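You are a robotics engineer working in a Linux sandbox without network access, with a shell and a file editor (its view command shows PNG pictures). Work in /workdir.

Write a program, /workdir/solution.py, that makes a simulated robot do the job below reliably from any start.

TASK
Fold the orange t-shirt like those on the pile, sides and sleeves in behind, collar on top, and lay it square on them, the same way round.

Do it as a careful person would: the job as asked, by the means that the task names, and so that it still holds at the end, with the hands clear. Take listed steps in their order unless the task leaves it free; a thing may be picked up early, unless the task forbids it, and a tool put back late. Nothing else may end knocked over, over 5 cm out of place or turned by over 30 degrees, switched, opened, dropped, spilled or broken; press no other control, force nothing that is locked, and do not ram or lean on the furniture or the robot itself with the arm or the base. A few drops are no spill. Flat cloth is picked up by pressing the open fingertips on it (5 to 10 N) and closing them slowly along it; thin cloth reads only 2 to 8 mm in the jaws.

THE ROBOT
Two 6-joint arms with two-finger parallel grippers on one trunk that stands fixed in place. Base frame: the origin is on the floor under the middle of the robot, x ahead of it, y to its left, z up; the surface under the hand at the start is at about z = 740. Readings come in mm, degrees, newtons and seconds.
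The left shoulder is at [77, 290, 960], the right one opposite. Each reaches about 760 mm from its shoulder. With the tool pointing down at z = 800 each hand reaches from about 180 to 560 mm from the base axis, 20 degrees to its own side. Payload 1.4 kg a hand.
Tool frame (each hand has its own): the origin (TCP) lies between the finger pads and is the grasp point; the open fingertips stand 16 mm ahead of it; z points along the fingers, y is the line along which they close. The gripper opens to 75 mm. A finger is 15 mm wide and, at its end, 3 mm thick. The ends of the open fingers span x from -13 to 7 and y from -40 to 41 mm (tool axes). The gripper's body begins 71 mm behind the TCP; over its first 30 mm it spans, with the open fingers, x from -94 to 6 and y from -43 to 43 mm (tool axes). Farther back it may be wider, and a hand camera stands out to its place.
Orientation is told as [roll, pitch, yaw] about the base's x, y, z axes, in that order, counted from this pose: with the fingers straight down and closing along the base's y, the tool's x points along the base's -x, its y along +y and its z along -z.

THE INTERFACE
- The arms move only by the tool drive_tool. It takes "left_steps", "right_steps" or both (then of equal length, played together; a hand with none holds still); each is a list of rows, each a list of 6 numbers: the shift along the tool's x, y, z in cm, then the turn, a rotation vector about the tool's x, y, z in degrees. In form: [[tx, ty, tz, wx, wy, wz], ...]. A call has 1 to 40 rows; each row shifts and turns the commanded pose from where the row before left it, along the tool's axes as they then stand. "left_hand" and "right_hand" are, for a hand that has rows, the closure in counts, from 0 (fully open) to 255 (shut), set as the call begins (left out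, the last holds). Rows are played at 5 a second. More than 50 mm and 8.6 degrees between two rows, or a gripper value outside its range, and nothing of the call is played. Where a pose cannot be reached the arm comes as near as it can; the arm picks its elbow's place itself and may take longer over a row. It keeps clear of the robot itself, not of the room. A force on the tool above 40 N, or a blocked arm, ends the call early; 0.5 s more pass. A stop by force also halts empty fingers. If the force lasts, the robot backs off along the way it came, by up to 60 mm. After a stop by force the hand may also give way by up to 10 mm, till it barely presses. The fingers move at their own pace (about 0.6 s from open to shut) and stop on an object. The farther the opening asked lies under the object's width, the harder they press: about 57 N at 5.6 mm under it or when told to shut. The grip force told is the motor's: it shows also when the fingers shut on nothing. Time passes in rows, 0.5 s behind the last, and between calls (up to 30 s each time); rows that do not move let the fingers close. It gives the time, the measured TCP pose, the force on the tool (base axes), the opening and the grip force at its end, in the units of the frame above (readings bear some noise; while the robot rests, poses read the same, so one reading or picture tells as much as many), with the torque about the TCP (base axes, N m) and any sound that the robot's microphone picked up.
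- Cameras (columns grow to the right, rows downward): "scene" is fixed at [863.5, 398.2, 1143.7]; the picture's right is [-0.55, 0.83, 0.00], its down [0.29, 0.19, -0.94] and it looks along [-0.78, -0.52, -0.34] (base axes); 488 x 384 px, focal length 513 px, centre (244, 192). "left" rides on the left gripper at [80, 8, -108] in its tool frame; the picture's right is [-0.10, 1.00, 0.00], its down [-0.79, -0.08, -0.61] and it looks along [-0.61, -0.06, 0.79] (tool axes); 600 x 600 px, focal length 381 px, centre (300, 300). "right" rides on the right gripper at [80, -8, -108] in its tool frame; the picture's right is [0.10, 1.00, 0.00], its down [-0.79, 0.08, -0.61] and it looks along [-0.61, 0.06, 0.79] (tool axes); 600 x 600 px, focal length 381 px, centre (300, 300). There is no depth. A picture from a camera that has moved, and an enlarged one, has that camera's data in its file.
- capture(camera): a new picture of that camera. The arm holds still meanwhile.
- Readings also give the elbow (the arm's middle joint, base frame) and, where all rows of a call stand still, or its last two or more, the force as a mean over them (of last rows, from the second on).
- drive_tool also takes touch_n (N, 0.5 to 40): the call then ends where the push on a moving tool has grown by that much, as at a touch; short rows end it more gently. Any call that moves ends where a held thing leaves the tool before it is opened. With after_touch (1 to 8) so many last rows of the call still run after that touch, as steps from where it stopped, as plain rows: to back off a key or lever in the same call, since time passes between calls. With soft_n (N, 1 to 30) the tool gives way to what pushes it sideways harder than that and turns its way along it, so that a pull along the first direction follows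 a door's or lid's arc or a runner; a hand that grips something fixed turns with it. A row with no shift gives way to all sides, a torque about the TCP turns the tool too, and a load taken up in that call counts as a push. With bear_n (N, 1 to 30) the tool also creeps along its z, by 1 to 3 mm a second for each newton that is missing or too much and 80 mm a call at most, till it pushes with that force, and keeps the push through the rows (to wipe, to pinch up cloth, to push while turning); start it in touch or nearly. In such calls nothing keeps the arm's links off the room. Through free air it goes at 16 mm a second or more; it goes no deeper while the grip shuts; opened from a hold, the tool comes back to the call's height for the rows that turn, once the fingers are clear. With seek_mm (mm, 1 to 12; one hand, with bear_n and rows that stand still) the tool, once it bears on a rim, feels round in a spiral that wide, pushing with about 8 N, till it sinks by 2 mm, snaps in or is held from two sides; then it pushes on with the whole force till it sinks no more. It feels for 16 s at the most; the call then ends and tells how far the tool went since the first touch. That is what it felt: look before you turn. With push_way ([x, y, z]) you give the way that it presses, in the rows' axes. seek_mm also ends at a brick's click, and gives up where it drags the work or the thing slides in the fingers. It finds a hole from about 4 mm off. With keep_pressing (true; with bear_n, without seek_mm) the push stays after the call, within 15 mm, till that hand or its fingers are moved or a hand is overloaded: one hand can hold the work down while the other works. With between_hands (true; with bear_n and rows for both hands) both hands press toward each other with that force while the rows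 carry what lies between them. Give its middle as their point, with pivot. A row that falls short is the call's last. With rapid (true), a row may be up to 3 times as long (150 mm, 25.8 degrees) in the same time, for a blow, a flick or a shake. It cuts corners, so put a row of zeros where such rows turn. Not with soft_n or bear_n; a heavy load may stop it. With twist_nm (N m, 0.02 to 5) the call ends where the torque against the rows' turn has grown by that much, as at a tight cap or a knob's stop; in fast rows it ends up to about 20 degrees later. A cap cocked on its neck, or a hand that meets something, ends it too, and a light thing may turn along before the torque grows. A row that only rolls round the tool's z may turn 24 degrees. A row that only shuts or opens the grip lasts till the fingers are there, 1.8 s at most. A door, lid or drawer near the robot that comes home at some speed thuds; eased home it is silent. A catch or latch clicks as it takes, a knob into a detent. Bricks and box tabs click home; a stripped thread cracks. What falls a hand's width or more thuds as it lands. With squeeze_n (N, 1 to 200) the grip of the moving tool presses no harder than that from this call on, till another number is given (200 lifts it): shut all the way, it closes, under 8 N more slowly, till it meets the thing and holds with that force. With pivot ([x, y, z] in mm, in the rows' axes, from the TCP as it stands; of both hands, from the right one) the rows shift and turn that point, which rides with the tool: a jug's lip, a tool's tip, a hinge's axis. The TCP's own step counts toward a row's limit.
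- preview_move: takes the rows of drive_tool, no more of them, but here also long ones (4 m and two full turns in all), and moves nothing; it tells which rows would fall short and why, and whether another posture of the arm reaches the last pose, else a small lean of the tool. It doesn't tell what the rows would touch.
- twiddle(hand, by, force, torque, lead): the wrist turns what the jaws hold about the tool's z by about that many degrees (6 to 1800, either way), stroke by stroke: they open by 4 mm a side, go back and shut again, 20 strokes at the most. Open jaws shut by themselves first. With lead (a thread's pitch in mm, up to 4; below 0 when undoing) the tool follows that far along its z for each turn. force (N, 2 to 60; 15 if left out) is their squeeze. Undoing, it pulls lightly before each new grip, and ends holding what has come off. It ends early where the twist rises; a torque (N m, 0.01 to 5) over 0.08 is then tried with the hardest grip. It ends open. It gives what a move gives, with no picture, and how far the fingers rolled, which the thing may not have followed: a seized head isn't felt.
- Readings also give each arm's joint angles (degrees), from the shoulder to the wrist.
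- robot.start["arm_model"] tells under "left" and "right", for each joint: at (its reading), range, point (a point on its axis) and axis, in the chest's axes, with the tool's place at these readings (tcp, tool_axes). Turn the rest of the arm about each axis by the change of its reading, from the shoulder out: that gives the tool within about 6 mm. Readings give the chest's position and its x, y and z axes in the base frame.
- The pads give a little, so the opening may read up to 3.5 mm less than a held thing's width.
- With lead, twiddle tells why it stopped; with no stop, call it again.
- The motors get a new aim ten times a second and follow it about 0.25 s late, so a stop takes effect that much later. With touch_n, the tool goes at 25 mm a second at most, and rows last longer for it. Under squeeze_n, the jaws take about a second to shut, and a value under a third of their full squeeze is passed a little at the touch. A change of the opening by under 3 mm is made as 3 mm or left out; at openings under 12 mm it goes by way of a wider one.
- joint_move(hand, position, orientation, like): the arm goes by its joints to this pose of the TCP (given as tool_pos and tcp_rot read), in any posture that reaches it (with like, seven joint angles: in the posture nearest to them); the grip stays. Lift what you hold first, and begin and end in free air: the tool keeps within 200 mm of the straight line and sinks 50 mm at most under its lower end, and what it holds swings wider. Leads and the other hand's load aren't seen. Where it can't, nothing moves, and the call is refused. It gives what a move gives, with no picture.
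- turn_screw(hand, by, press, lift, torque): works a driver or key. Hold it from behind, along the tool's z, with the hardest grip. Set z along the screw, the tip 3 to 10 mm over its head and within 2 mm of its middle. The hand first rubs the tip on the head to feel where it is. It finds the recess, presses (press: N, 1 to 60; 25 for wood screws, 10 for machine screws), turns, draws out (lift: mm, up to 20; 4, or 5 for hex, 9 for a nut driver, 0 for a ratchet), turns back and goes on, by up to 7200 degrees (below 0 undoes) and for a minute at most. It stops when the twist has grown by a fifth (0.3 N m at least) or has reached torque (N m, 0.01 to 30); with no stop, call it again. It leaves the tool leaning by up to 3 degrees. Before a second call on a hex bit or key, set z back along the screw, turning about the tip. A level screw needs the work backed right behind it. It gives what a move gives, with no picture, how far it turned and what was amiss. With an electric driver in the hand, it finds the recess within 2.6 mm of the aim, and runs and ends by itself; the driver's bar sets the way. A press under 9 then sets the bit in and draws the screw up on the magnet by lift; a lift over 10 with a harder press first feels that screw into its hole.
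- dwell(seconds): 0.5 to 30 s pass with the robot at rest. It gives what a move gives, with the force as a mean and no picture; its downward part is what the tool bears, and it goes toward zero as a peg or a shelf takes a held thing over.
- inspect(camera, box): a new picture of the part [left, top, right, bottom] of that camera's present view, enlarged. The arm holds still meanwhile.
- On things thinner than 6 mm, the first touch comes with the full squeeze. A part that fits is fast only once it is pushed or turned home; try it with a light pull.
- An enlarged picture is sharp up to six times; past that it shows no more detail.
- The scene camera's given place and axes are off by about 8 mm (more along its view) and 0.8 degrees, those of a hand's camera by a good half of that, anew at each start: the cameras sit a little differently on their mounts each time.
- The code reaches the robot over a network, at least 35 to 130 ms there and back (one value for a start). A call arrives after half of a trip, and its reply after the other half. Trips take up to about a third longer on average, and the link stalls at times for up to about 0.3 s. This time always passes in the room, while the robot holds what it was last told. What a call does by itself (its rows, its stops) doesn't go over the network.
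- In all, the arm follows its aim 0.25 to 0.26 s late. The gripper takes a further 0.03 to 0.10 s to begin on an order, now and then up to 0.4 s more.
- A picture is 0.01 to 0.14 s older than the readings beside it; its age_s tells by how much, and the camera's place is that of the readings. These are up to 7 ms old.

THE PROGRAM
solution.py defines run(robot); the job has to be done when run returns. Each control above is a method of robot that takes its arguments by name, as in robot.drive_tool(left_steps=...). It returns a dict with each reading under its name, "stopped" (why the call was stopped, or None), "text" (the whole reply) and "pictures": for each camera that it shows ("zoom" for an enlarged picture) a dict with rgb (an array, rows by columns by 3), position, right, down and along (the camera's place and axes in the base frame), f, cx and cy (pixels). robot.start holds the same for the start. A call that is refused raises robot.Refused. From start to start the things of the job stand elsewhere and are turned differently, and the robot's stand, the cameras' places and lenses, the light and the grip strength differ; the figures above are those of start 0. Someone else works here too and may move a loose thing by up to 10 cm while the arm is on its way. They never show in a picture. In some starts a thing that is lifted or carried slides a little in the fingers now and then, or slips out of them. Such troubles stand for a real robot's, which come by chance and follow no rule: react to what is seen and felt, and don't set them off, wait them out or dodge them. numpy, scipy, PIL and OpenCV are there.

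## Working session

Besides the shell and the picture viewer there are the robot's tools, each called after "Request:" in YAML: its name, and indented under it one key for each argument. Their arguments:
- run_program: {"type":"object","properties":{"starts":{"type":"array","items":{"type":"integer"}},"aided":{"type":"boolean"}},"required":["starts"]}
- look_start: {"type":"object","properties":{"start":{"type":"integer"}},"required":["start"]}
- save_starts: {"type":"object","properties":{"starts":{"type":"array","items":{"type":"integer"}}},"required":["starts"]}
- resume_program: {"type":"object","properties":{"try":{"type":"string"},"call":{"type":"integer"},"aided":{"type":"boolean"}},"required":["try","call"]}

Start 0 reads:
time_s: 0.0
left_tool_pos: [303.2, 135.8, 1010.0]
left_tcp_rot: [-0.7, -0.1, -0.4]
left_ft_force: [0.0, 0.6, 0.2]
left_torque: [0.03, -0.01, 0.01]
left_gripper_width: 75.0
left_finger_force: 0.0
left_joint angles: [29.5, 13.0, 0.0, 83.3, 83.4, 89.4, 29.1]
left_elbow: [128.9, 261.0, 1216.9]
right_tool_pos: [314.6, -109.9, 974.6]
right_tcp_rot: [0.1, 0.1, 0.3]
right_ft_force: [0.0, 0.2, 0.4]
right_torque: [0.01, 0.02, -0.02]
right_gripper_width: 75.0
right_finger_force: 0.0
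right_joint angles: [32.5, 18.1, 0.0, 84.8, 77.2, 89.9, 32.2]
right_elbow: [146.0, -245.0, 1211.1]
chest position: [-0.1, 0.0, 960.1]
chest axes: [[1.0, -0.0004, 0.0], [0.0004, 1.0, 0.0], [0.0, 0.0, 1.0]]
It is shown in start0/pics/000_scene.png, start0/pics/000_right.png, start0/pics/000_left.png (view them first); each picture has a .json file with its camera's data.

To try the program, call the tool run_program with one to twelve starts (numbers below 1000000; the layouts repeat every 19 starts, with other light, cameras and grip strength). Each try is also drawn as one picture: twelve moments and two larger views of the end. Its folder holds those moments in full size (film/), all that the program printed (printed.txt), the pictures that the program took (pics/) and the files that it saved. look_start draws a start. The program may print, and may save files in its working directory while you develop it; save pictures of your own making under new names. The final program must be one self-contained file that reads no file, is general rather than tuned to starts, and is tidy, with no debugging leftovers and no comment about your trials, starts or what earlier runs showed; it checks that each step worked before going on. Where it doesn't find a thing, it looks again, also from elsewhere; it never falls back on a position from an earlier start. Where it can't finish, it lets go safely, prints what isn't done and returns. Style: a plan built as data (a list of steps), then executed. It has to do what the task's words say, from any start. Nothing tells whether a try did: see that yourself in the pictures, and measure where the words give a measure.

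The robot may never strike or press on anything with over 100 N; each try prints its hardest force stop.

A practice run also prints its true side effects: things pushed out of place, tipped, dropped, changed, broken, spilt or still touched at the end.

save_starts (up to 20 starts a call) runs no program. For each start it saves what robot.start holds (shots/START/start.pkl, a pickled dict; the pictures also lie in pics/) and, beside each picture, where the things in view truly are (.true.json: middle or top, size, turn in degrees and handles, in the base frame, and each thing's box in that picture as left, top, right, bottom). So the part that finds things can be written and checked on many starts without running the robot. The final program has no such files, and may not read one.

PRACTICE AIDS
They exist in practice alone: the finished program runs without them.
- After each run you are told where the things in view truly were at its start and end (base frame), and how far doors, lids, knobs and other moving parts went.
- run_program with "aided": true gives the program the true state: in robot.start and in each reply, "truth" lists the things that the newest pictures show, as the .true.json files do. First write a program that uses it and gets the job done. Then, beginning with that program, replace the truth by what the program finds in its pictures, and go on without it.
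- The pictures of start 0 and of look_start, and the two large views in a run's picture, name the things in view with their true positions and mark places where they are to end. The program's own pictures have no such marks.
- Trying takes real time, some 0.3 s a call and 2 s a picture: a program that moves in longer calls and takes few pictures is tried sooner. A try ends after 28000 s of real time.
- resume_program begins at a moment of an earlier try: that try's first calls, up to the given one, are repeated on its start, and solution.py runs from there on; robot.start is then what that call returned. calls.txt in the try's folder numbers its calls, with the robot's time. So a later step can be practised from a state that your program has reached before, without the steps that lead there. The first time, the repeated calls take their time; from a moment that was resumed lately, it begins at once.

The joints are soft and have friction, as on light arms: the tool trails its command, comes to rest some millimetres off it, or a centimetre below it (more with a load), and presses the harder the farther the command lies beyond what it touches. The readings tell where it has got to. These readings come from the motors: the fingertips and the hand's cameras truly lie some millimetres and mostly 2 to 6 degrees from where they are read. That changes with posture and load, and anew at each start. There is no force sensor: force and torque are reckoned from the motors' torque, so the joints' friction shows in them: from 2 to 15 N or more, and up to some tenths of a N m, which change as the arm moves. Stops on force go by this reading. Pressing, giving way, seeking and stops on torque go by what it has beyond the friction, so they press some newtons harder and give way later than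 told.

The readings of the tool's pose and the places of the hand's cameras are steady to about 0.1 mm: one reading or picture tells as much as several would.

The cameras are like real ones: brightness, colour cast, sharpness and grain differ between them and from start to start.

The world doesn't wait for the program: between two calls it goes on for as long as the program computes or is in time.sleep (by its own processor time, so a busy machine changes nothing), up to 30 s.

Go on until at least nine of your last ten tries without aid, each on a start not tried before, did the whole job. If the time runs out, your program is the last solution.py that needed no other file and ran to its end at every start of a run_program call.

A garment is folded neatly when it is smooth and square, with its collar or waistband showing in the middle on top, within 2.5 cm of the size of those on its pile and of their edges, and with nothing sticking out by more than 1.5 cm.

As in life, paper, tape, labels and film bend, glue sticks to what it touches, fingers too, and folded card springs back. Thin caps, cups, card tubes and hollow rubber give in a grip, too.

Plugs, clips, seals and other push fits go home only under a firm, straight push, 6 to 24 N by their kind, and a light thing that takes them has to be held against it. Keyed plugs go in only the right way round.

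```bash
cd /workdir; ls -laR . | head -50; cat start0/pics/*.json; nproc; free -g; python3 -c "import cv2, scipy, numpy; print(cv2.__version__, scipy.__version__, numpy.__version__)"; pip list 2>/dev/null
```

```text
.:
total 16
drwxr-xr-x  4 agent agent 4096 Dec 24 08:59 .
drwxr-xr-x 22 root  root  4096 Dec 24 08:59 ..
drwxr-xr-x  2 agent agent 4096 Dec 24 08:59 pics
drwxr-xr-x  3 agent agent 4096 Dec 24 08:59 start0

./pics:
total 8
drwxr-xr-x 2 agent agent 4096 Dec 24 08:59 .
drwxr-xr-x 4 agent agent 4096 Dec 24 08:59 ..

./start0:
total 12
drwxr-xr-x 3 agent agent 4096 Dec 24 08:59 .
drwxr-xr-x 4 agent agent 4096 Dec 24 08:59 ..
drwxr-xr-x 2 agent agent 4096 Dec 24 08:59 pics

./start0/pics:
total 1060
drwxr-xr-x 2 agent agent   4096 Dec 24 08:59 .
drwxr-xr-x 3 agent agent   4096 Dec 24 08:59 ..
-rw-r--r-- 1 agent agent    197 Jan  1  1970 000_left.json
-rw-r--r-- 1 agent agent 460641 Jan  1  1970 000_left.png
-rw-r--r-- 1 agent agent    196 Jan  1  1970 000_right.json
-rw-r--r-- 1 agent agent 337799 Jan  1  1970 000_right.png
-rw-r--r-- 1 agent agent    195 Jan  1  1970 000_scene.json
-rw-r--r-- 1 agent agent 259922 Jan  1  1970 000_scene.png
{"position": [223.9, 145.7, 1117.5], "right": [0.1055, 0.9944, -0.0125], "down": [0.7864, -0.0757, 0.613], "along": [0.6087, -0.0746, -0.7899], "f": 380.8, "cx": 300.0, "cy": 300.0, "age_s": 0.115}{"position": [234.6, -117.8, 1082.5], "right": [-0.1023, 0.9947, 0.0016], "down": [0.7882, 0.0801, 0.6102], "along": [0.607, 0.0637, -0.7922], "f": 380.8, "cx": 300.0, "cy": 300.0, "age_s": 0.109}{"position": [863.5, 398.2, 1143.7], "right": [-0.5541, 0.8324, 0.0], "down": [0.2869, 0.191, -0.9387], "along": [-0.7814, -0.5202, -0.3447], "f": 513.0, "cx": 244.0, "cy": 192.0, "age_s": 0.114}2
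               total        used        free      shared  buff/cache   available
Mem:               3           0           3           0           0           3
Swap:              0           0           0
4.12.0 1.16.1 2.3.5
```

View /workdir/start0/pics/000_scene.png

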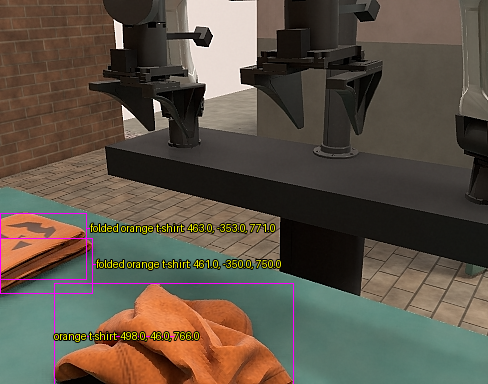

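View /workdir/start0/pics/000_right.png

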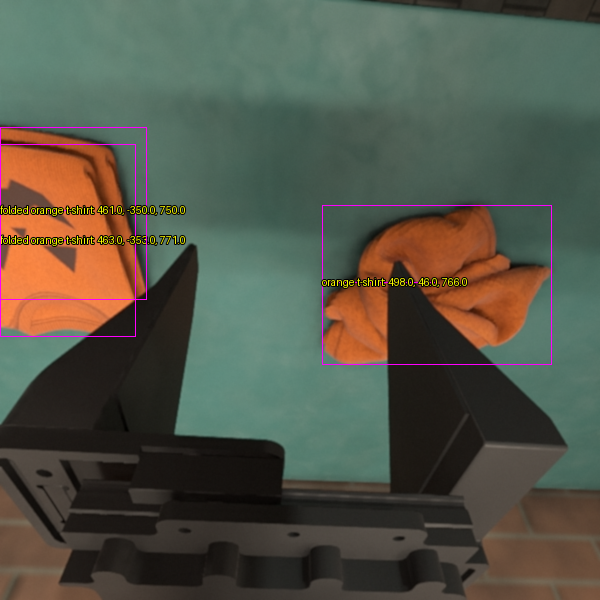

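View /workdir/start0/pics/000_left.png

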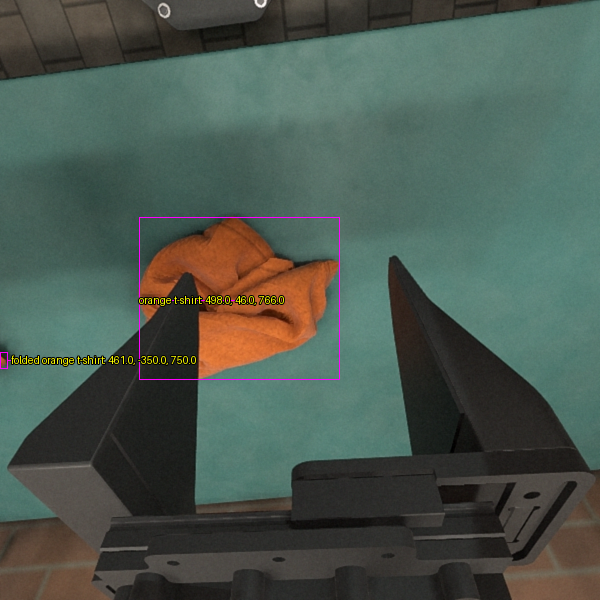

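Request:
save_starts:
  starts: [0,1,2,3,4,5,6,7,8,9,10,11,12,13,14,15,16,17,18]

```text
shots/0: start.pkl, pics/000_scene.true.json, pics/000_right.true.json, pics/000_left.true.json
shots/1: start.pkl, pics/000_scene.true.json, pics/000_right.true.json, pics/000_left.true.json
shots/2: start.pkl, pics/000_scene.true.json, pics/000_right.true.json, pics/000_left.true.json
shots/3: start.pkl, pics/000_scene.true.json, pics/000_right.true.json, pics/000_left.true.json
shots/4: start.pkl, pics/000_scene.true.json, pics/000_right.true.json, pics/000_left.true.json
shots/5: start.pkl, pics/000_scene.true.json, pics/000_right.true.json, pics/000_left.true.json
shots/6: start.pkl, pics/000_scene.true.json, pics/000_right.true.json, pics/000_left.true.json
shots/7: start.pkl, pics/000_scene.true.json, pics/000_right.true.json, pics/000_left.true.json
shots/8: start.pkl, pics/000_scene.true.json, pics/000_right.true.json, pics/000_left.true.json
shots/9: start.pkl, pics/000_scene.true.json, pics/000_right.true.json, pics/000_left.true.json
shots/10: start.pkl, pics/000_scene.true.json, pics/000_right.true.json, pics/000_left.true.json
shots/11: start.pkl, pics/000_scene.true.json, pics/000_right.true.json, pics/000_left.true.json
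shots/12: start.pkl, pics/000_scene.true.json, pics/000_right.true.json, pics/000_left.true.json
shots/13: start.pkl, pics/000_scene.true.json, pics/000_right.true.json, pics/000_left.true.json
shots/14: start.pkl, pics/000_scene.true.json, pics/000_right.true.json, pics/000_left.true.json
shots/15: start.pkl, pics/000_scene.true.json, pics/000_right.true.json, pics/000_left.true.json
shots/16: start.pkl, pics/000_scene.true.json, pics/000_right.true.json, pics/000_left.true.json
shots/17: start.pkl, pics/000_scene.true.json, pics/000_right.true.json, pics/000_left.true.json
shots/18: start.pkl, pics/000_scene.true.json, pics/000_right.true.json, pics/000_left.true.json
```

Request:
look_start:
  start: 1

```text
time_s: 0.0
left_tool_pos: [274.8, 188.8, 1019.4]
left_tcp_rot: [-0.7, -0.1, 0.0]
left_ft_force: [0.2, 0.1, 0.2]
left_torque: [0.0, -0.02, -0.01]
left_gripper_width: 75.0
left_finger_force: 0.0
left_joint angles: [22.9, 2.4, 0.0, 93.2, 84.1, 89.4, 22.9]
left_elbow: [88.1, 288.0, 1224.0]
right_tool_pos: [268.4, -45.2, 975.6]
right_tcp_rot: [0.7, 0.1, 0.3]
right_ft_force: [-0.4, 0.7, 0.2]
right_torque: [0.01, -0.01, -0.03]
right_gripper_width: 75.0
right_finger_force: 0.1
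right_joint angles: [45.0, 18.7, 0.0, 83.7, 77.1, 89.4, 44.8]
right_elbow: [134.1, -226.1, 1209.9]
chest position: [0.0, -0.1, 959.9]
chest axes: [[1.0, 0.0002, 0.0], [-0.0002, 1.0, 0.0], [0.0, 0.0, 1.0]]
pictures: runs/002_start1/pics/000_scene.png, runs/002_start1/pics/000_right.png, runs/002_start1/pics/000_left.png
```

View /workdir/pics/m0.png

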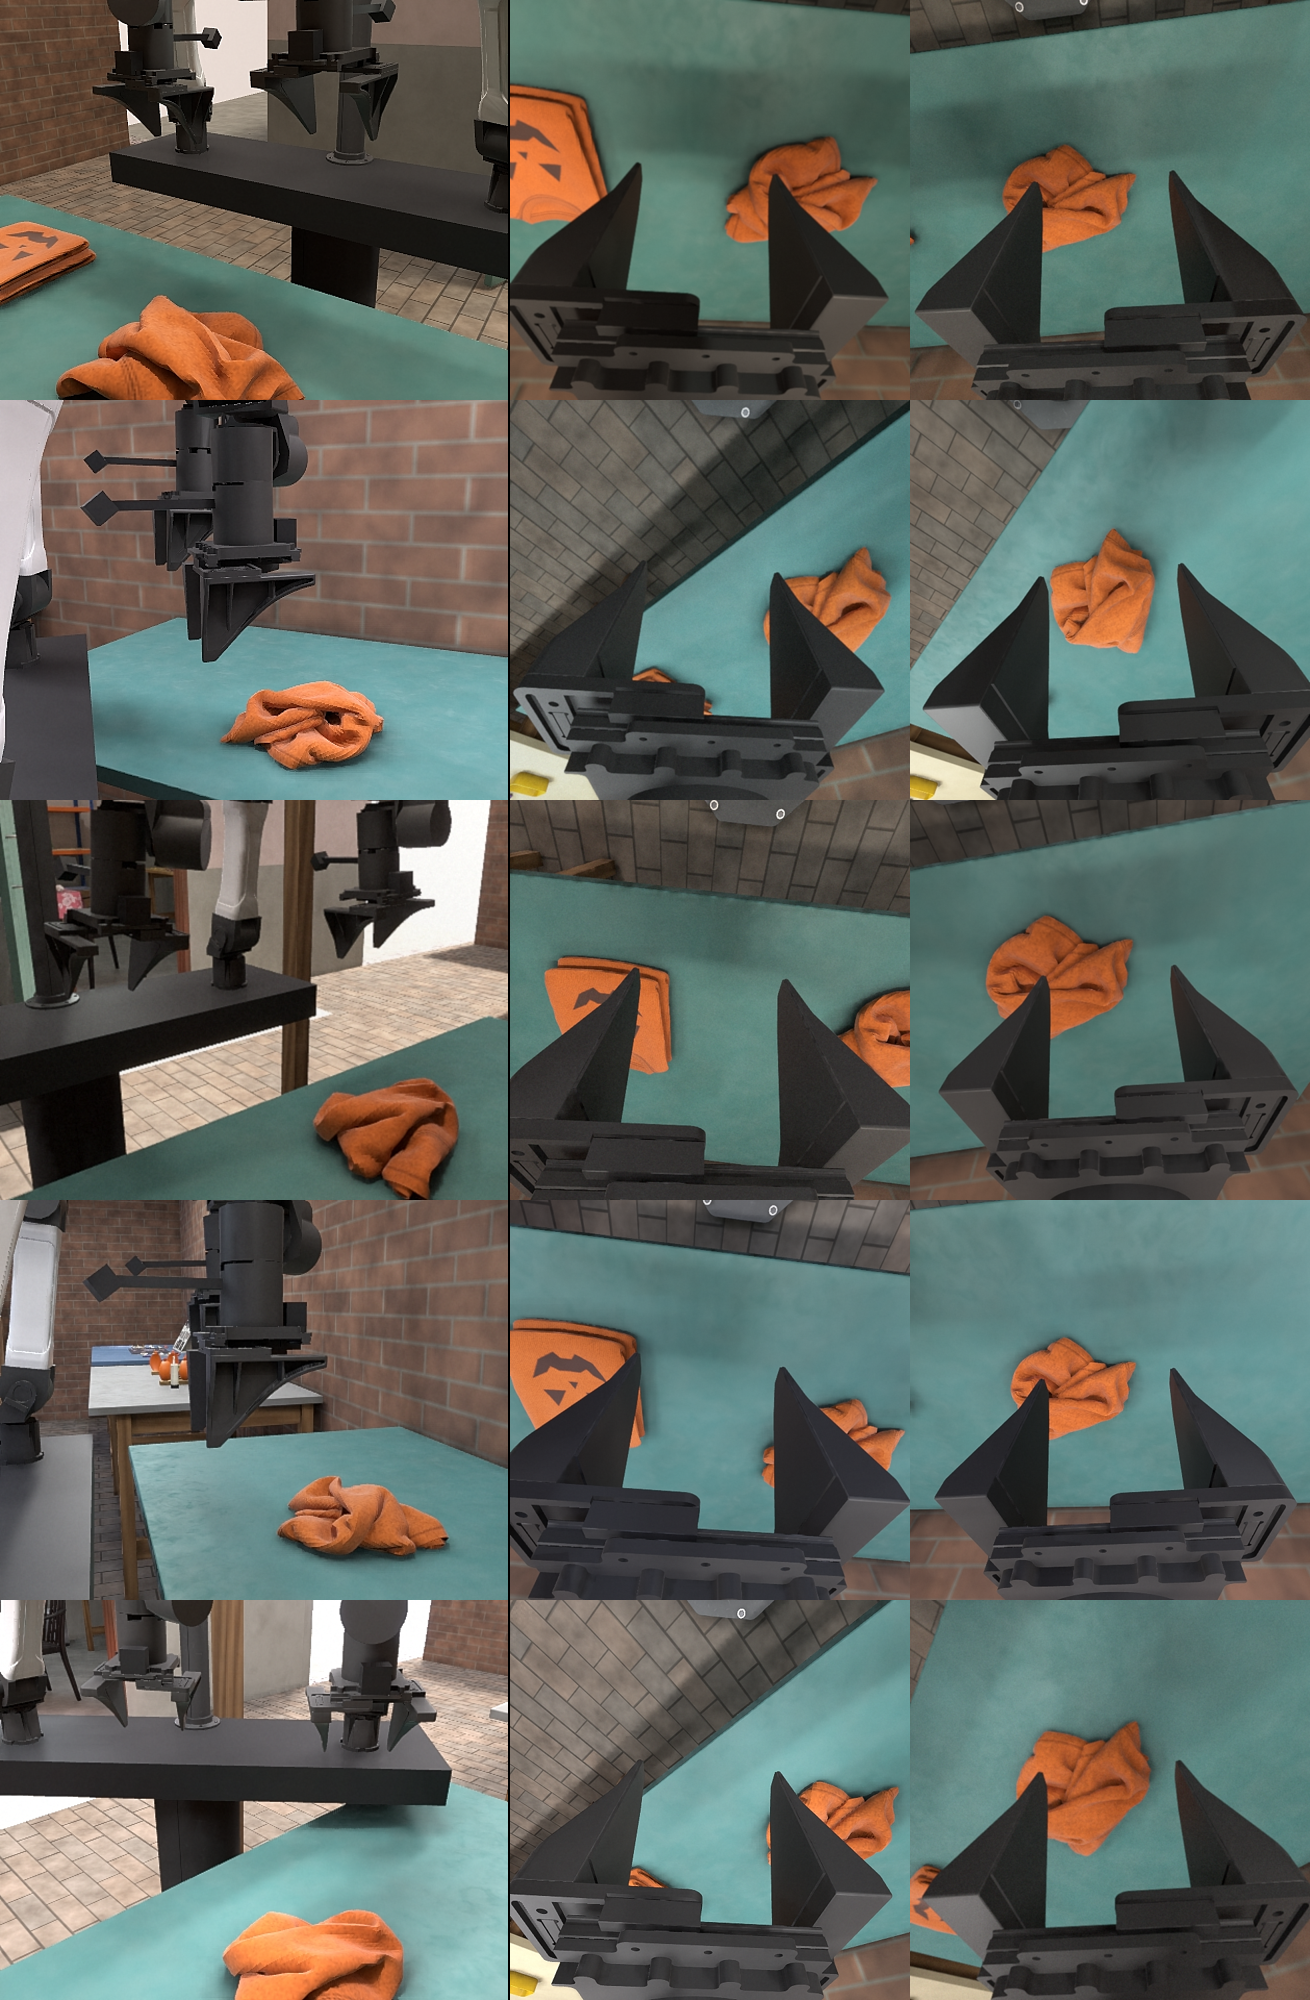

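```bash
cd /workdir; python3 - <<'E'
import json,pickle,numpy as np
for i in range(19):
    th={}
    for c in ['scene','right','left']:
        for t in json.load(open(f'shots/{i}/pics/000_{c}.true.json'))['things']:
            th[(t['name'],tuple(t.get('centre',t.get('top',[]))))]=t
    d=pickle.load(open(f'shots/{i}/start.pkl','rb'))
    print(i, 'scene',d['pictures']['scene']['position'],d['pictures']['scene']['along'],d['pictures']['scene']['f'],d['pictures']['scene']['rgb'].shape,d['pictures']['left']['f'], d['left_tool_pos'],d['right_tool_pos'])
    for k,t in th.items():
        t=dict(t);t.pop('box');print('    ',t)
E
```

```text
0 scene [ 863.5  398.2 1143.7] [-0.7814 -0.5202 -0.3447] 513.0 (384, 488, 3) 380.8 [303.2, 135.8, 1010.0] [314.6, -109.9, 974.6]
     {'name': 'orange t-shirt', 'centre': [498.0, 46.0, 766.0], 'corners': [[437.0, -34.0, 771.0], [599.0, -43.0, 747.0], [529.0, 156.0, 748.0], [385.0, 79.0, 745.0]], 'top_z': 813.0, 'own_corners': [[516.0, 40.0, 741.0], [480.0, 96.0, 741.0], [457.0, 132.0, 745.0], [565.0, -26.0, 741.0]], 'lies_open': 0.24, 'neck': [494.0, 161.0, 741.0]}Traceback (most recent call last):
  File "<stdin>", line 10, in <module>
KeyError: 'box'
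```

View /workdir/pics/m1.png

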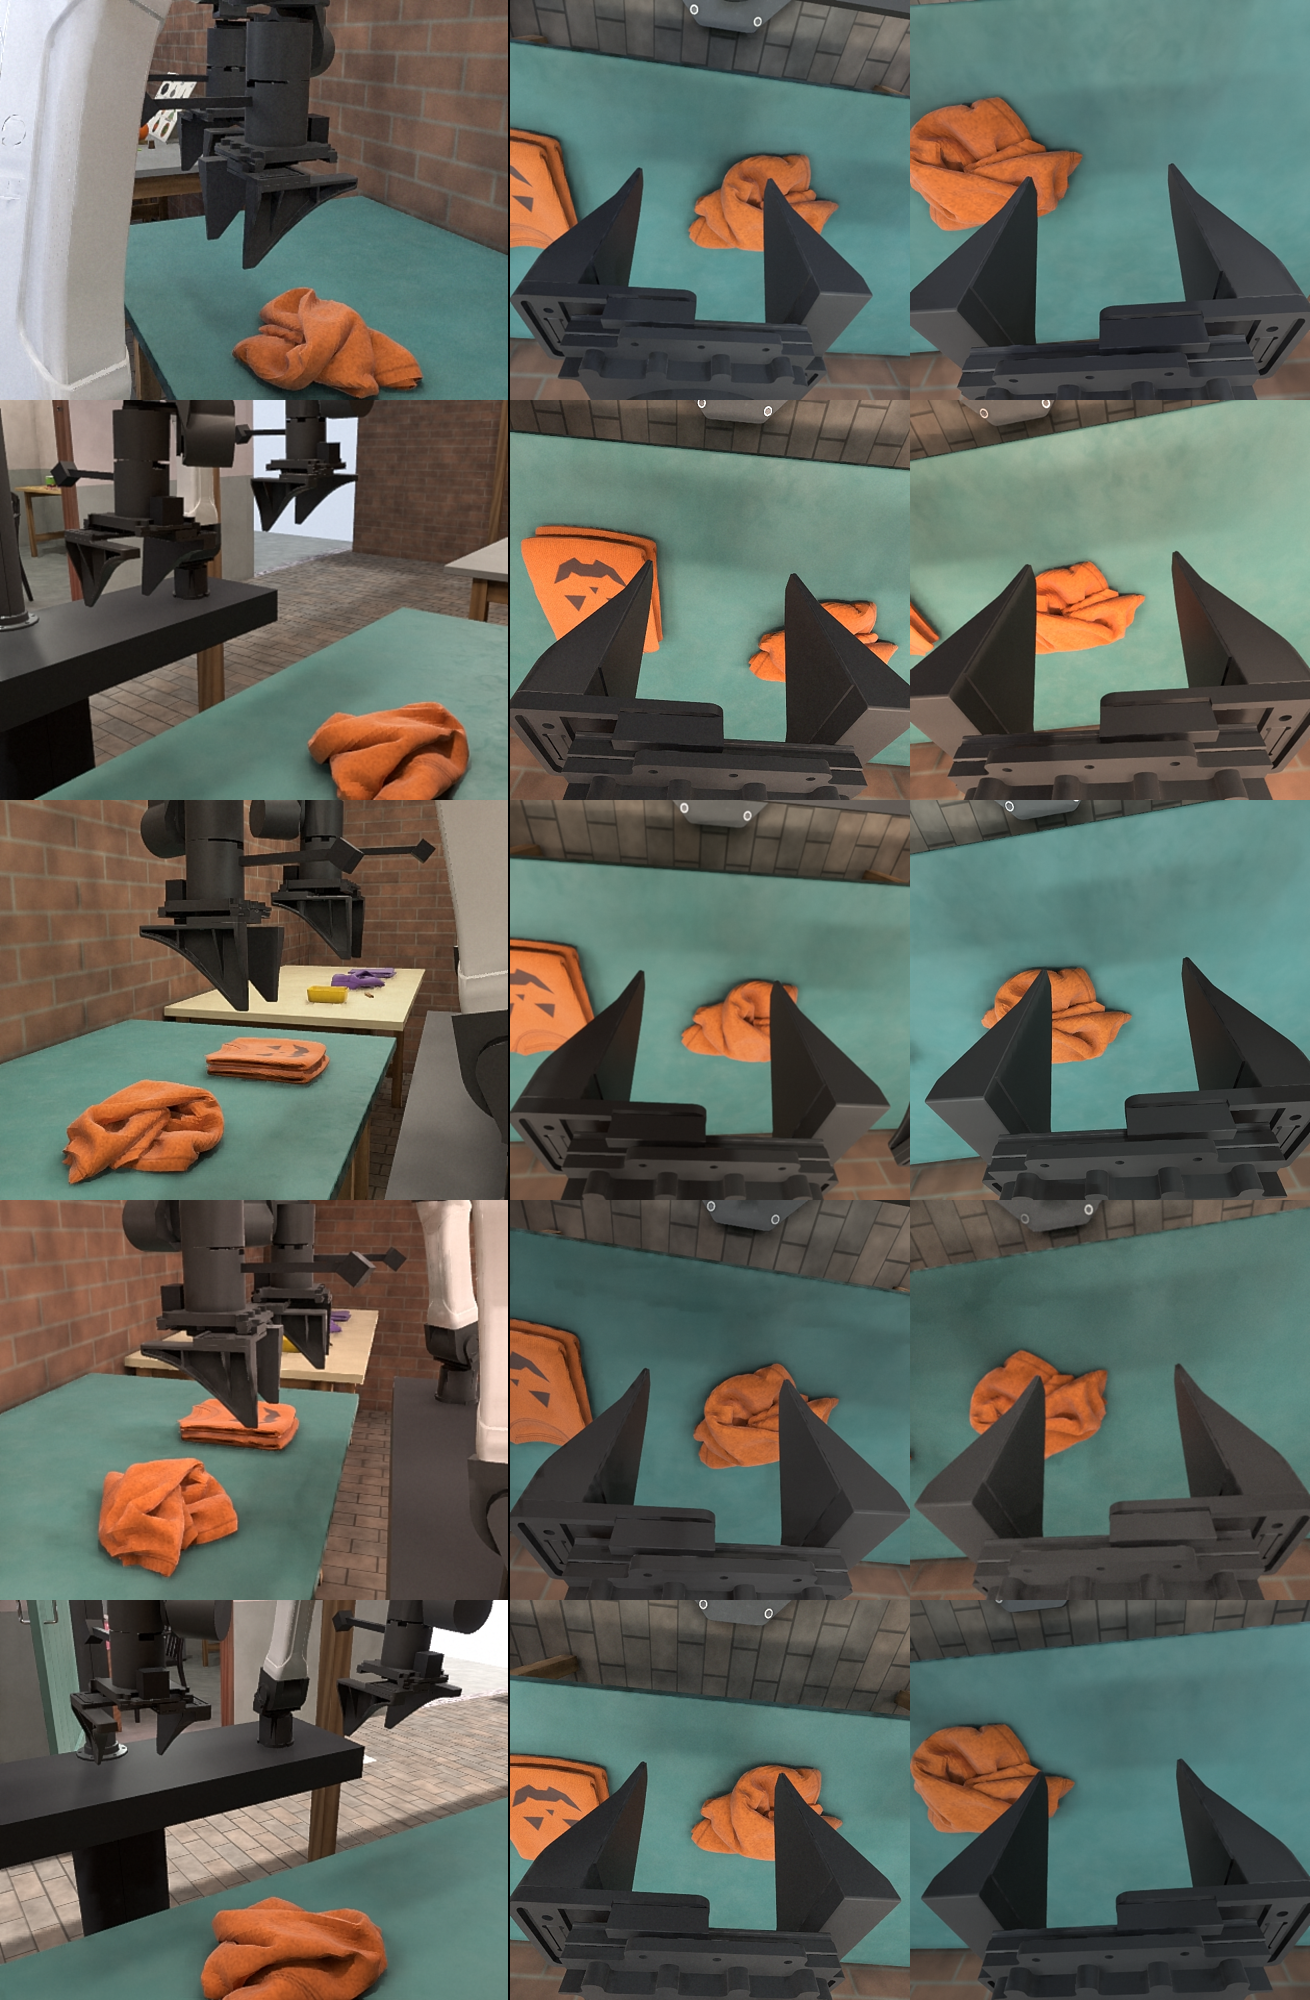

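```bash
cd /workdir; python3 - <<'E'
import json,pickle,numpy as np
for i in range(19):
    th={}
    for c in ['scene','right','left']:
        for t in json.load(open(f'shots/{i}/pics/000_{c}.true.json'))['things']:
            th[(t['name'],tuple(t.get('centre',t.get('top',[]))))]=t
    d=pickle.load(open(f'shots/{i}/start.pkl','rb'))
    print(i, 'scene',d['pictures']['scene']['position'],d['pictures']['scene']['along'],d['pictures']['scene']['f'],d['pictures']['left']['f'],d['pictures']['right']['f'], d['chest position'])
    for k,t in th.items():
        if t['name'].startswith('orange'): print('    ',t['centre'],t['own_corners'],t['lies_open'],t['top_z'])
        elif t['name'].startswith('folded'):
            if t['centre'][2]>760: print('    pile',t['centre'],t['size'],t['yaw'])
        else: print('    other',t['name'],t.get('centre'))
E
```

```text
0 scene [ 863.5  398.2 1143.7] [-0.7814 -0.5202 -0.3447] 513.0 380.8 380.8 [-0.1, 0.0, 960.1]
     [498.0, 46.0, 766.0] [[516.0, 40.0, 741.0], [480.0, 96.0, 741.0], [457.0, 132.0, 745.0], [565.0, -26.0, 741.0]] 0.24 813.0
    pile [463.0, -353.0, 771.0] [189.0, 229.0, 21.0] -89.0
1 scene [ 164.3 -539.7 1114.6] [ 0.2981  0.9304 -0.2133] 527.5 380.8 380.8 [0.0, -0.1, 959.9]
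     [482.0, 164.0, 766.0] [[495.0, 178.0, 741.0], [429.0, 169.0, 741.0], [387.0, 162.0, 745.0], [576.0, 196.0, 741.0]] 0.24 813.0
2 scene [ 876.7 -281.7 1139.7] [-0.7541  0.5927 -0.283 ] 527.5 380.8 380.8 [0.0, -0.1, 960.0]
     [483.0, 260.0, 766.0] [[502.0, 256.0, 741.0], [461.0, 308.0, 741.0], [434.0, 341.0, 745.0], [559.0, 196.0, 741.0]] 0.24 813.0
    pile [513.0, -203.0, 771.0] [189.0, 229.0, 21.0] -89.0
3 scene [ 184.2 -521.6 1073. ] [ 0.2663  0.95   -0.1633] 527.5 380.8 380.8 [0.1, -0.0, 960.0]
     [537.0, 170.0, 766.0] [[556.0, 166.0, 741.0], [514.0, 218.0, 741.0], [488.0, 251.0, 745.0], [613.0, 106.0, 741.0]] 0.24 813.0
    pile [463.0, -253.0, 771.0] [189.0, 229.0, 21.0] -89.0
4 scene [ 989.4  143.  1196.1] [-0.8988 -0.0257 -0.4375] 527.5 380.8 380.8 [-0.0, -0.1, 959.9]
     [513.0, 196.0, 766.0] [[531.0, 201.0, 741.0], [470.0, 228.0, 741.0], [432.0, 245.0, 745.0], [609.0, 174.0, 741.0]] 0.24 813.0
5 scene [  87.1 -489.  1139.8] [ 0.4177  0.8638 -0.2817] 527.5 380.8 380.8 [-0.0, -0.2, 960.0]
     [443.0, 48.0, 766.0] [[459.0, 39.0, 741.0], [434.0, 101.0, 741.0], [418.0, 140.0, 745.0], [497.0, -35.0, 741.0]] 0.24 813.0
    pile [463.0, -353.0, 771.0] [189.0, 229.0, 21.0] -89.0
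6 scene [ 772.7 -394.6 1120.8] [-0.6048  0.7492 -0.2699] 527.5 380.8 380.8 [0.1, -0.1, 960.1]
     [530.0, 174.0, 766.0] [[546.0, 164.0, 741.0], [524.0, 227.0, 741.0], [510.0, 266.0, 745.0], [580.0, 88.0, 741.0]] 0.24 813.0
    pile [463.0, -203.0, 771.0] [189.0, 229.0, 21.0] -89.0
7 scene [ 133.4  643.2 1054. ] [ 0.3294 -0.9323 -0.1497] 527.5 380.8 380.8 [0.0, -0.0, 960.0]
     [506.0, 24.0, 766.0] [[519.0, 11.0, 741.0], [512.0, 77.0, 741.0], [507.0, 119.0, 745.0], [536.0, -70.0, 741.0]] 0.24 813.0
    pile [463.0, -353.0, 771.0] [189.0, 229.0, 21.0] -89.0
8 scene [ 189.2  650.7 1121.5] [ 0.2368 -0.9293 -0.2834] 527.5 380.8 380.8 [-0.0, 0.0, 960.0]
     [474.0, 18.0, 766.0] [[493.0, 15.0, 741.0], [448.0, 64.0, 741.0], [419.0, 95.0, 745.0], [554.0, -41.0, 741.0]] 0.24 813.0
    pile [463.0, -353.0, 771.0] [189.0, 229.0, 21.0] -89.0
9 scene [ 886.7 -254.4 1190.3] [-0.7782  0.4752 -0.4107] 527.5 380.8 380.8 [0.1, 0.1, 960.0]
     [473.0, 46.0, 766.0] [[488.0, 35.0, 741.0], [473.0, 100.0, 741.0], [462.0, 141.0, 745.0], [515.0, -43.0, 741.0]] 0.24 813.0
    pile [513.0, -303.0, 771.0] [189.0, 229.0, 21.0] -89.0
10 scene [ 857.8 -356.2 1053. ] [-0.7753  0.6018 -0.1918] 506.5 380.8 380.8 [0.1, -0.0, 960.1]
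     [498.0, 52.0, 766.0] [[513.0, 40.0, 741.0], [500.0, 106.0, 741.0], [492.0, 147.0, 745.0], [536.0, -40.0, 741.0]] 0.24 813.0
    pile [463.0, -303.0, 771.0] [189.0, 229.0, 21.0] -89.0
11 scene [-269.1 -437.2 1152.7] [ 0.8817  0.3758 -0.2853] 527.5 380.8 380.8 [-0.1, 0.1, 960.0]
     [415.0, -329.0, 766.0] [[422.0, -346.0, 741.0], [441.0, -282.0, 741.0], [452.0, -241.0, 745.0], [407.0, -428.0, 741.0]] 0.24 813.0
12 scene [ 853.  -331.8 1037. ] [-0.7305  0.6697 -0.1336] 527.5 380.8 380.8 [0.0, -0.1, 960.0]
     [486.0, 245.0, 766.0] [[505.0, 247.0, 741.0], [451.0, 285.0, 741.0], [416.0, 308.0, 745.0], [577.0, 205.0, 741.0]] 0.24 813.0
    pile [463.0, -203.0, 771.0] [189.0, 229.0, 21.0] -89.0
13 scene [ 861.6 -236.3 1179.2] [-0.7706  0.5373 -0.3428] 527.5 380.8 380.8 [-0.0, -0.0, 960.1]
     [433.0, 260.0, 766.0] [[452.0, 261.0, 741.0], [398.0, 300.0, 741.0], [363.0, 324.0, 745.0], [524.0, 220.0, 741.0]] 0.24 813.0
    pile [463.0, -203.0, 771.0] [189.0, 229.0, 21.0] -89.0
14 scene [ 828.2  535.8 1045.5] [-0.7388 -0.6521 -0.1701] 514.8 380.8 380.8 [-0.0, -0.1, 960.1]
     [490.0, 76.0, 766.0] [[509.0, 72.0, 741.0], [467.0, 124.0, 741.0], [441.0, 157.0, 745.0], [566.0, 12.0, 741.0]] 0.24 813.0
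    pile [463.0, -303.0, 771.0] [189.0, 229.0, 21.0] -89.0
15 scene [  20.9  876.1 1137.1] [ 0.3834 -0.8607 -0.335 ] 502.5 380.8 380.8 [-0.2, -0.0, 959.9]
     [287.0, 449.0, 766.0] [[306.0, 451.0, 741.0], [251.0, 488.0, 741.0], [215.0, 511.0, 745.0], [378.0, 411.0, 741.0]] 0.24 813.0
    pile [612.0, 113.0, 771.0] [189.0, 229.0, 21.0] -44.0
16 scene [ 878.7  504.9 1147.9] [-0.7755 -0.5301 -0.3428] 527.5 380.8 380.8 [0.0, -0.0, 960.0]
     [469.0, 178.0, 766.0] [[486.0, 168.0, 741.0], [462.0, 231.0, 741.0], [447.0, 270.0, 745.0], [521.0, 94.0, 741.0]] 0.24 813.0
    pile [513.0, -253.0, 771.0] [189.0, 229.0, 21.0] -89.0
17 scene [ 941.2   -4.6 1117.2] [-0.9468  0.1525 -0.2835] 527.5 380.8 380.8 [-0.0, -0.1, 959.9]
     [401.0, 89.0, 766.0] [[420.0, 91.0, 741.0], [366.0, 129.0, 741.0], [331.0, 153.0, 745.0], [491.0, 49.0, 741.0]] 0.24 813.0
18 scene [ 806.3 -365.5 1180. ] [-0.6578  0.6439 -0.3907] 527.5 380.8 380.8 [-0.1, -0.2, 959.9]
     [487.0, 41.0, 766.0] [[501.0, 28.0, 741.0], [493.0, 94.0, 741.0], [487.0, 136.0, 745.0], [518.0, -53.0, 741.0]] 0.24 813.0
    pile [513.0, -303.0, 771.0] [189.0, 229.0, 21.0] -89.0
```

View /workdir/pics/m2.png

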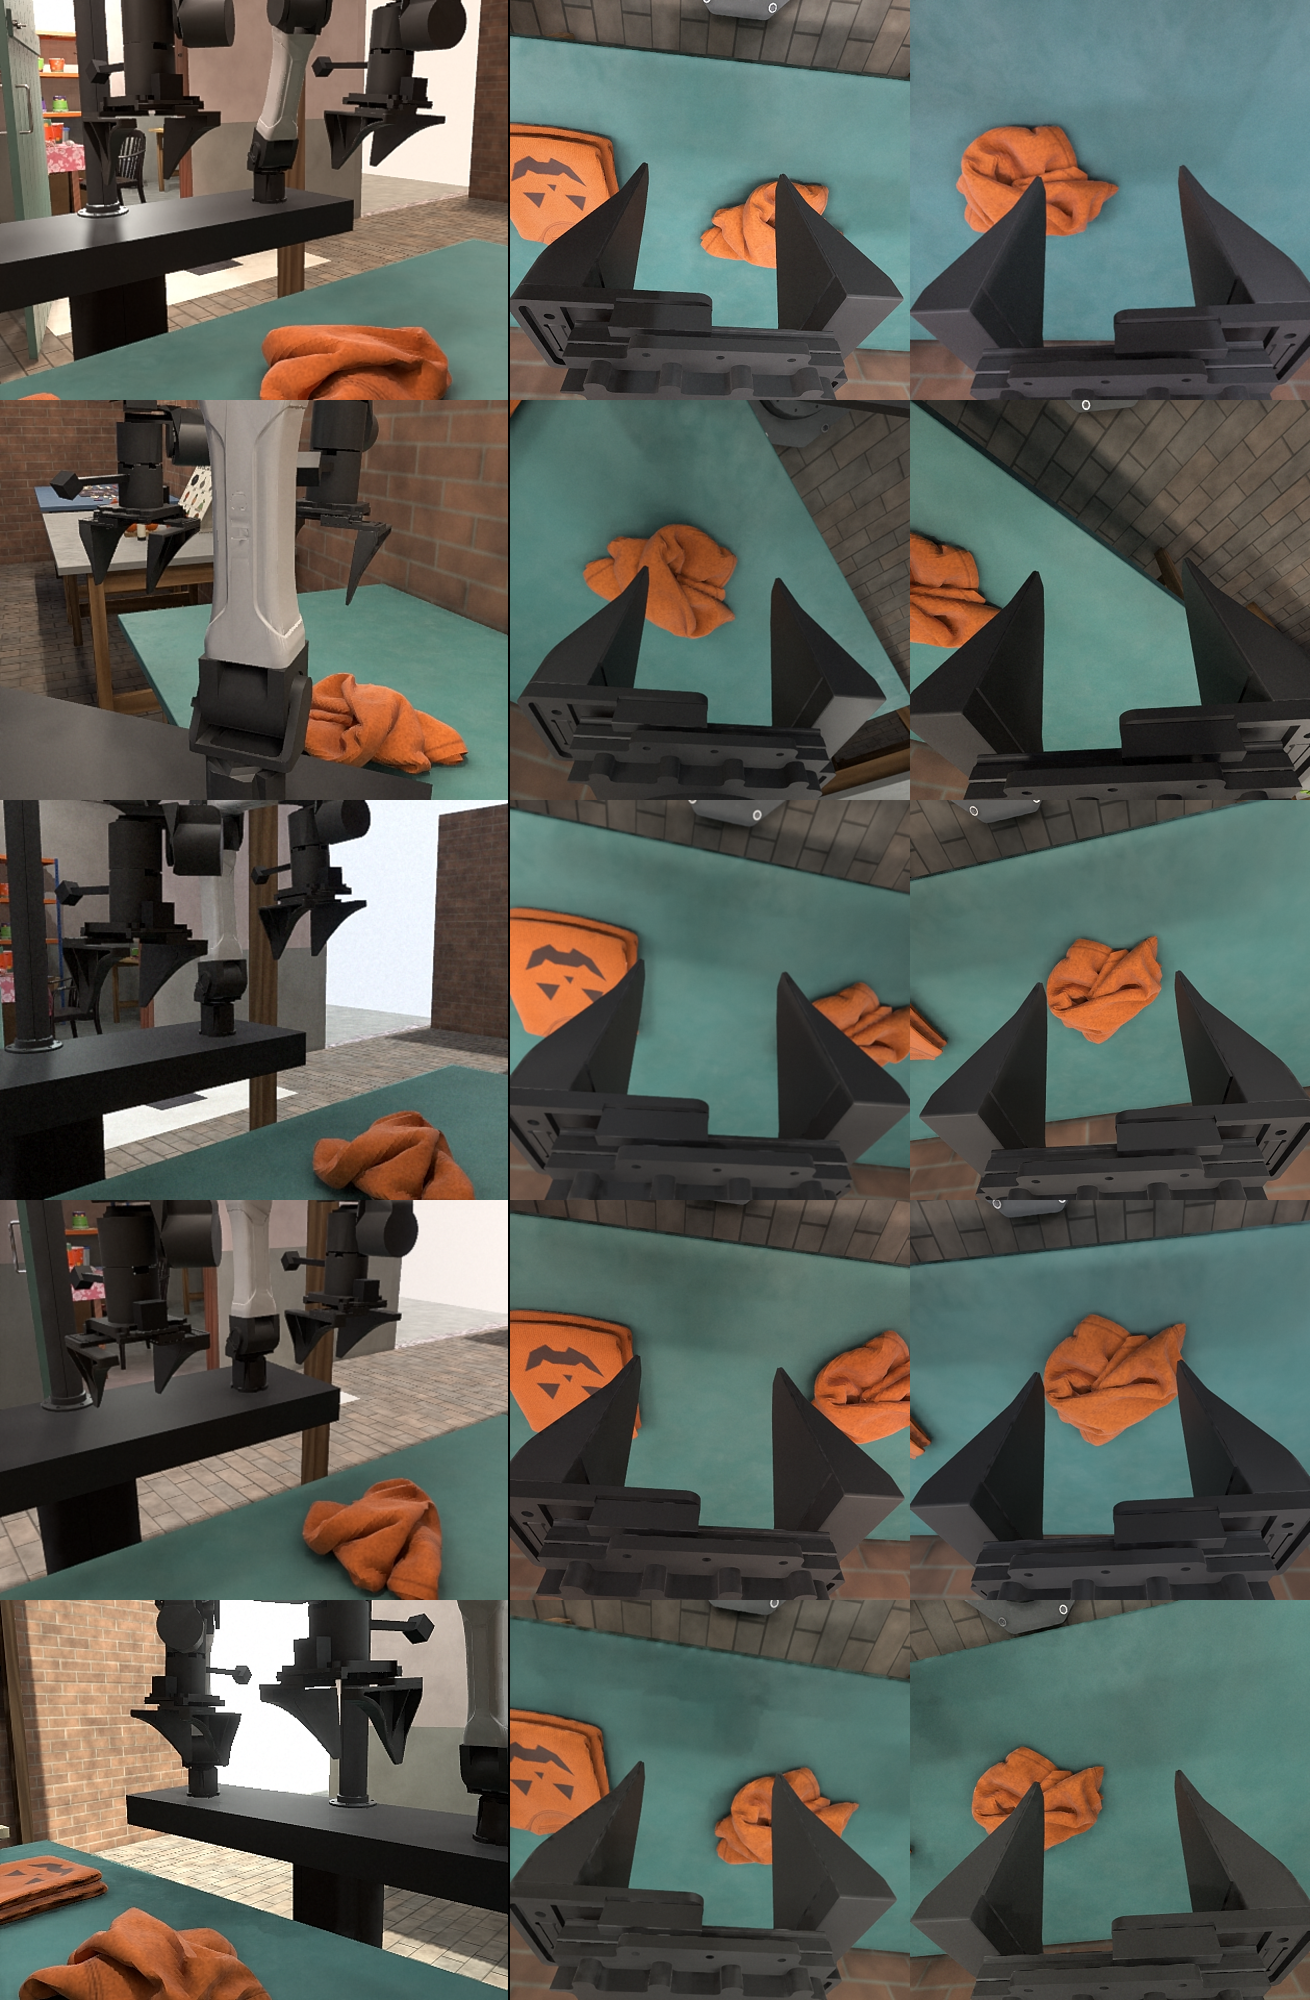

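View /workdir/pics/m3.png

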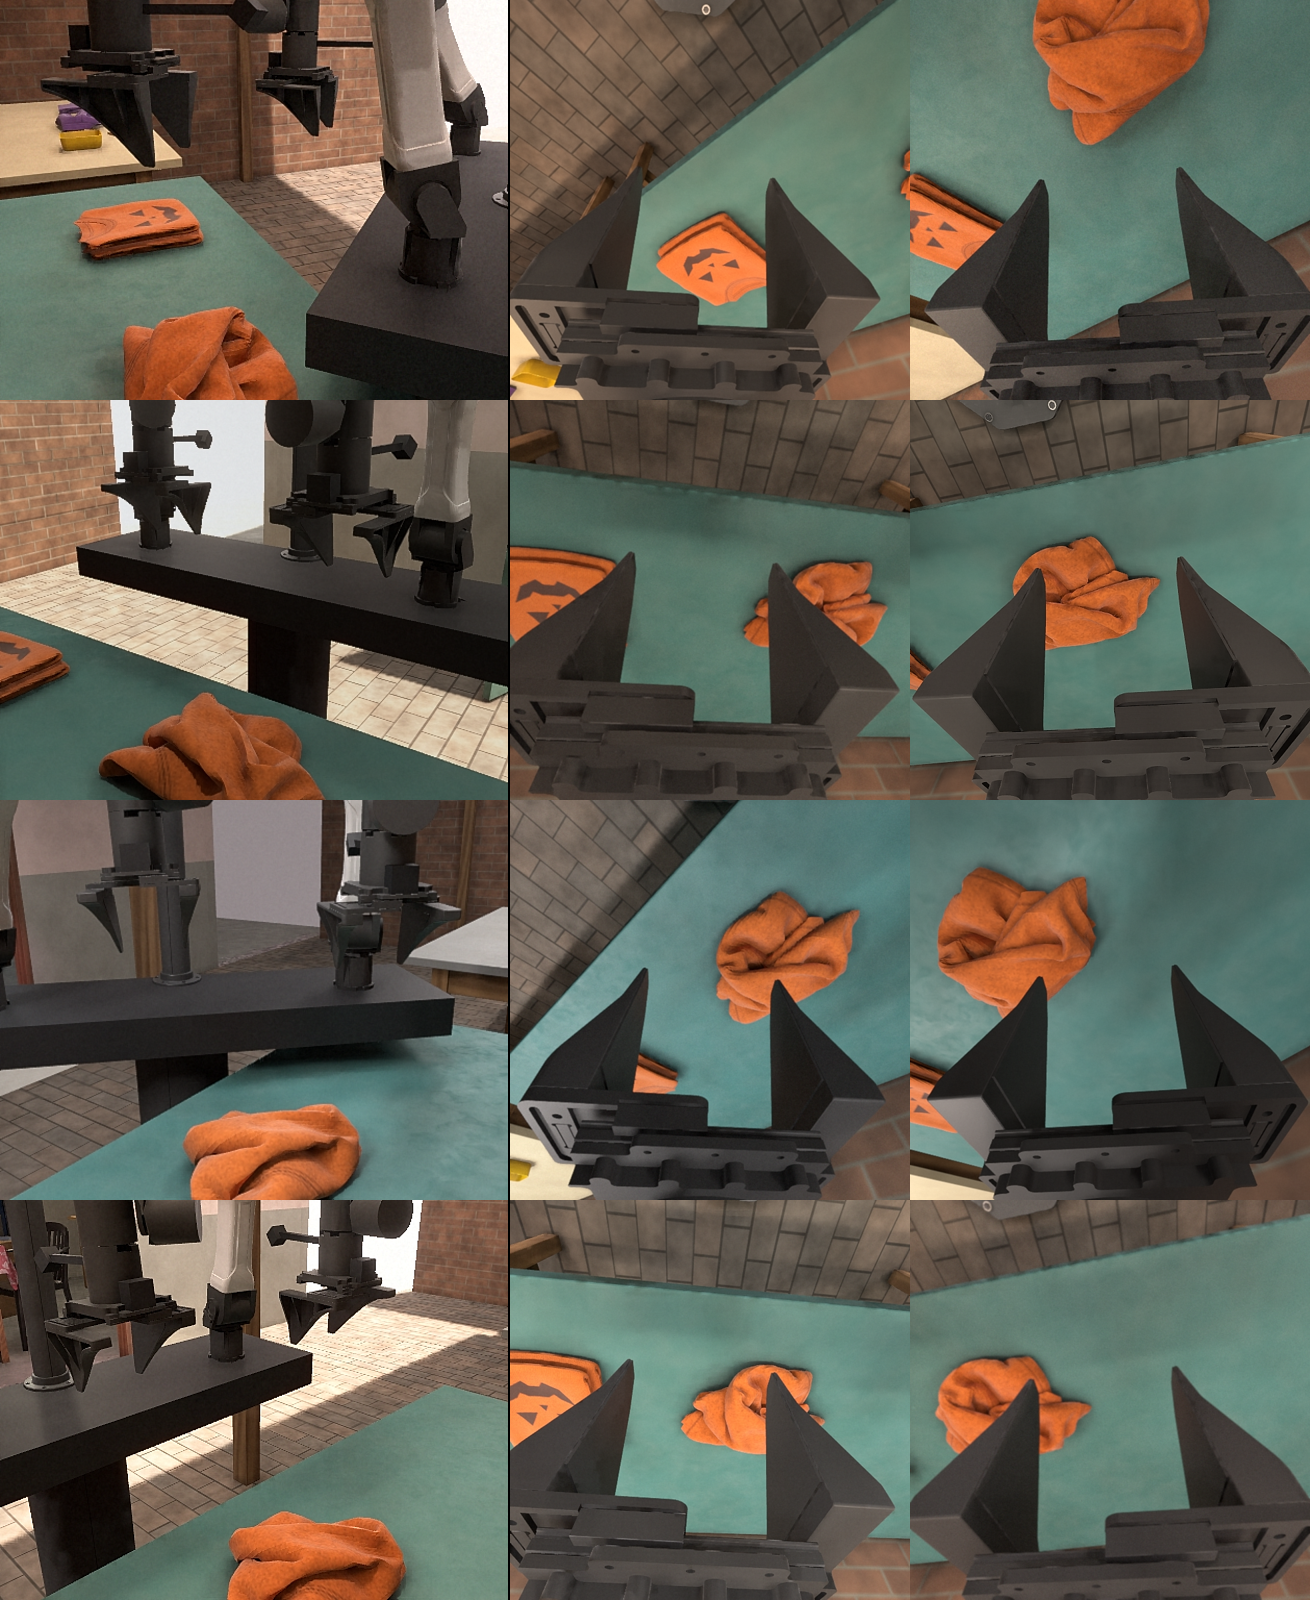

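```bash
cd /workdir; cat > solution.py <<'E'
import time, numpy as np
def run(robot):
    t=time.time()
    def show(tag,r):
        print(tag, round(time.time()-t,1), r['time_s'], r['stopped'], r['left_tool_pos'], r['left_tcp_rot'], r['left_ft_force'], r['left_joint angles'], list(r.get('pictures',{}).keys()))
    show('start',robot.start)
    r=robot.drive_tool(left_steps=[[0]*6]); show('zero',r); print(r['text']); print(r.keys())
    for i in range(2):
        r=robot.drive_tool(left_steps=[[0]*6]); show('zero',r)
    r=robot.drive_tool(left_steps=[[-2,0,0,0,0,0]]*5); show('fwd100',r)
    r=robot.drive_tool(left_steps=[[0]*6]); show('zero',r)
    r=robot.drive_tool(left_steps=[[0,0,2,0,0,0]]*5); show('down100',r)
    r=robot.drive_tool(left_steps=[[0]*6]); show('zero',r)
    r=robot.drive_tool(left_steps=[[0,2,0,0,0,0]]*10); show('left200',r)
    r=robot.drive_tool(left_steps=[[0,0,-2,0,0,0]]*2); show('up40',r)
    r=robot.drive_tool(left_steps=[[0,0,2,0,0,0]]*7); show('down140',r)
    r=robot.drive_tool(left_steps=[[0,0,.5,0,0,0]]*20,touch_n=5); show('touch',r); print(r['text'])
    r=robot.drive_tool(left_steps=[[0]*6]*5,bear_n=7); show('bear',r); print(r['text'])
    r=robot.drive_tool(left_steps=[[0]*6]); show('zero',r)
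    r=robot.drive_tool(left_steps=[[0,0,-2,0,0,0]]*5); show('up100',r)
    r=robot.capture(camera='left'); print(r.keys()); print(r['text']); print(time.time()-t)
    r=robot.inspect(camera='left',box=[0,100,300,400]); print(r.keys()); print(r['text']); print(time.time()-t, {k:(v if k!='rgb' else v.shape) for k,v in r['pictures']['zoom'].items()})
    r=robot.inspect(camera='left',box=[0,0,600,600]); print(time.time()-t, {k:(v if k!='rgb' else v.shape) for k,v in r['pictures']['zoom'].items()})
    r=robot.preview_move(left_steps=[[0,0,-10,0,0,0]]*5); print(r); print(time.time()-t)
    r=robot.dwell(seconds=5); show('dwell',r)
E
```

```text
(no output)
```

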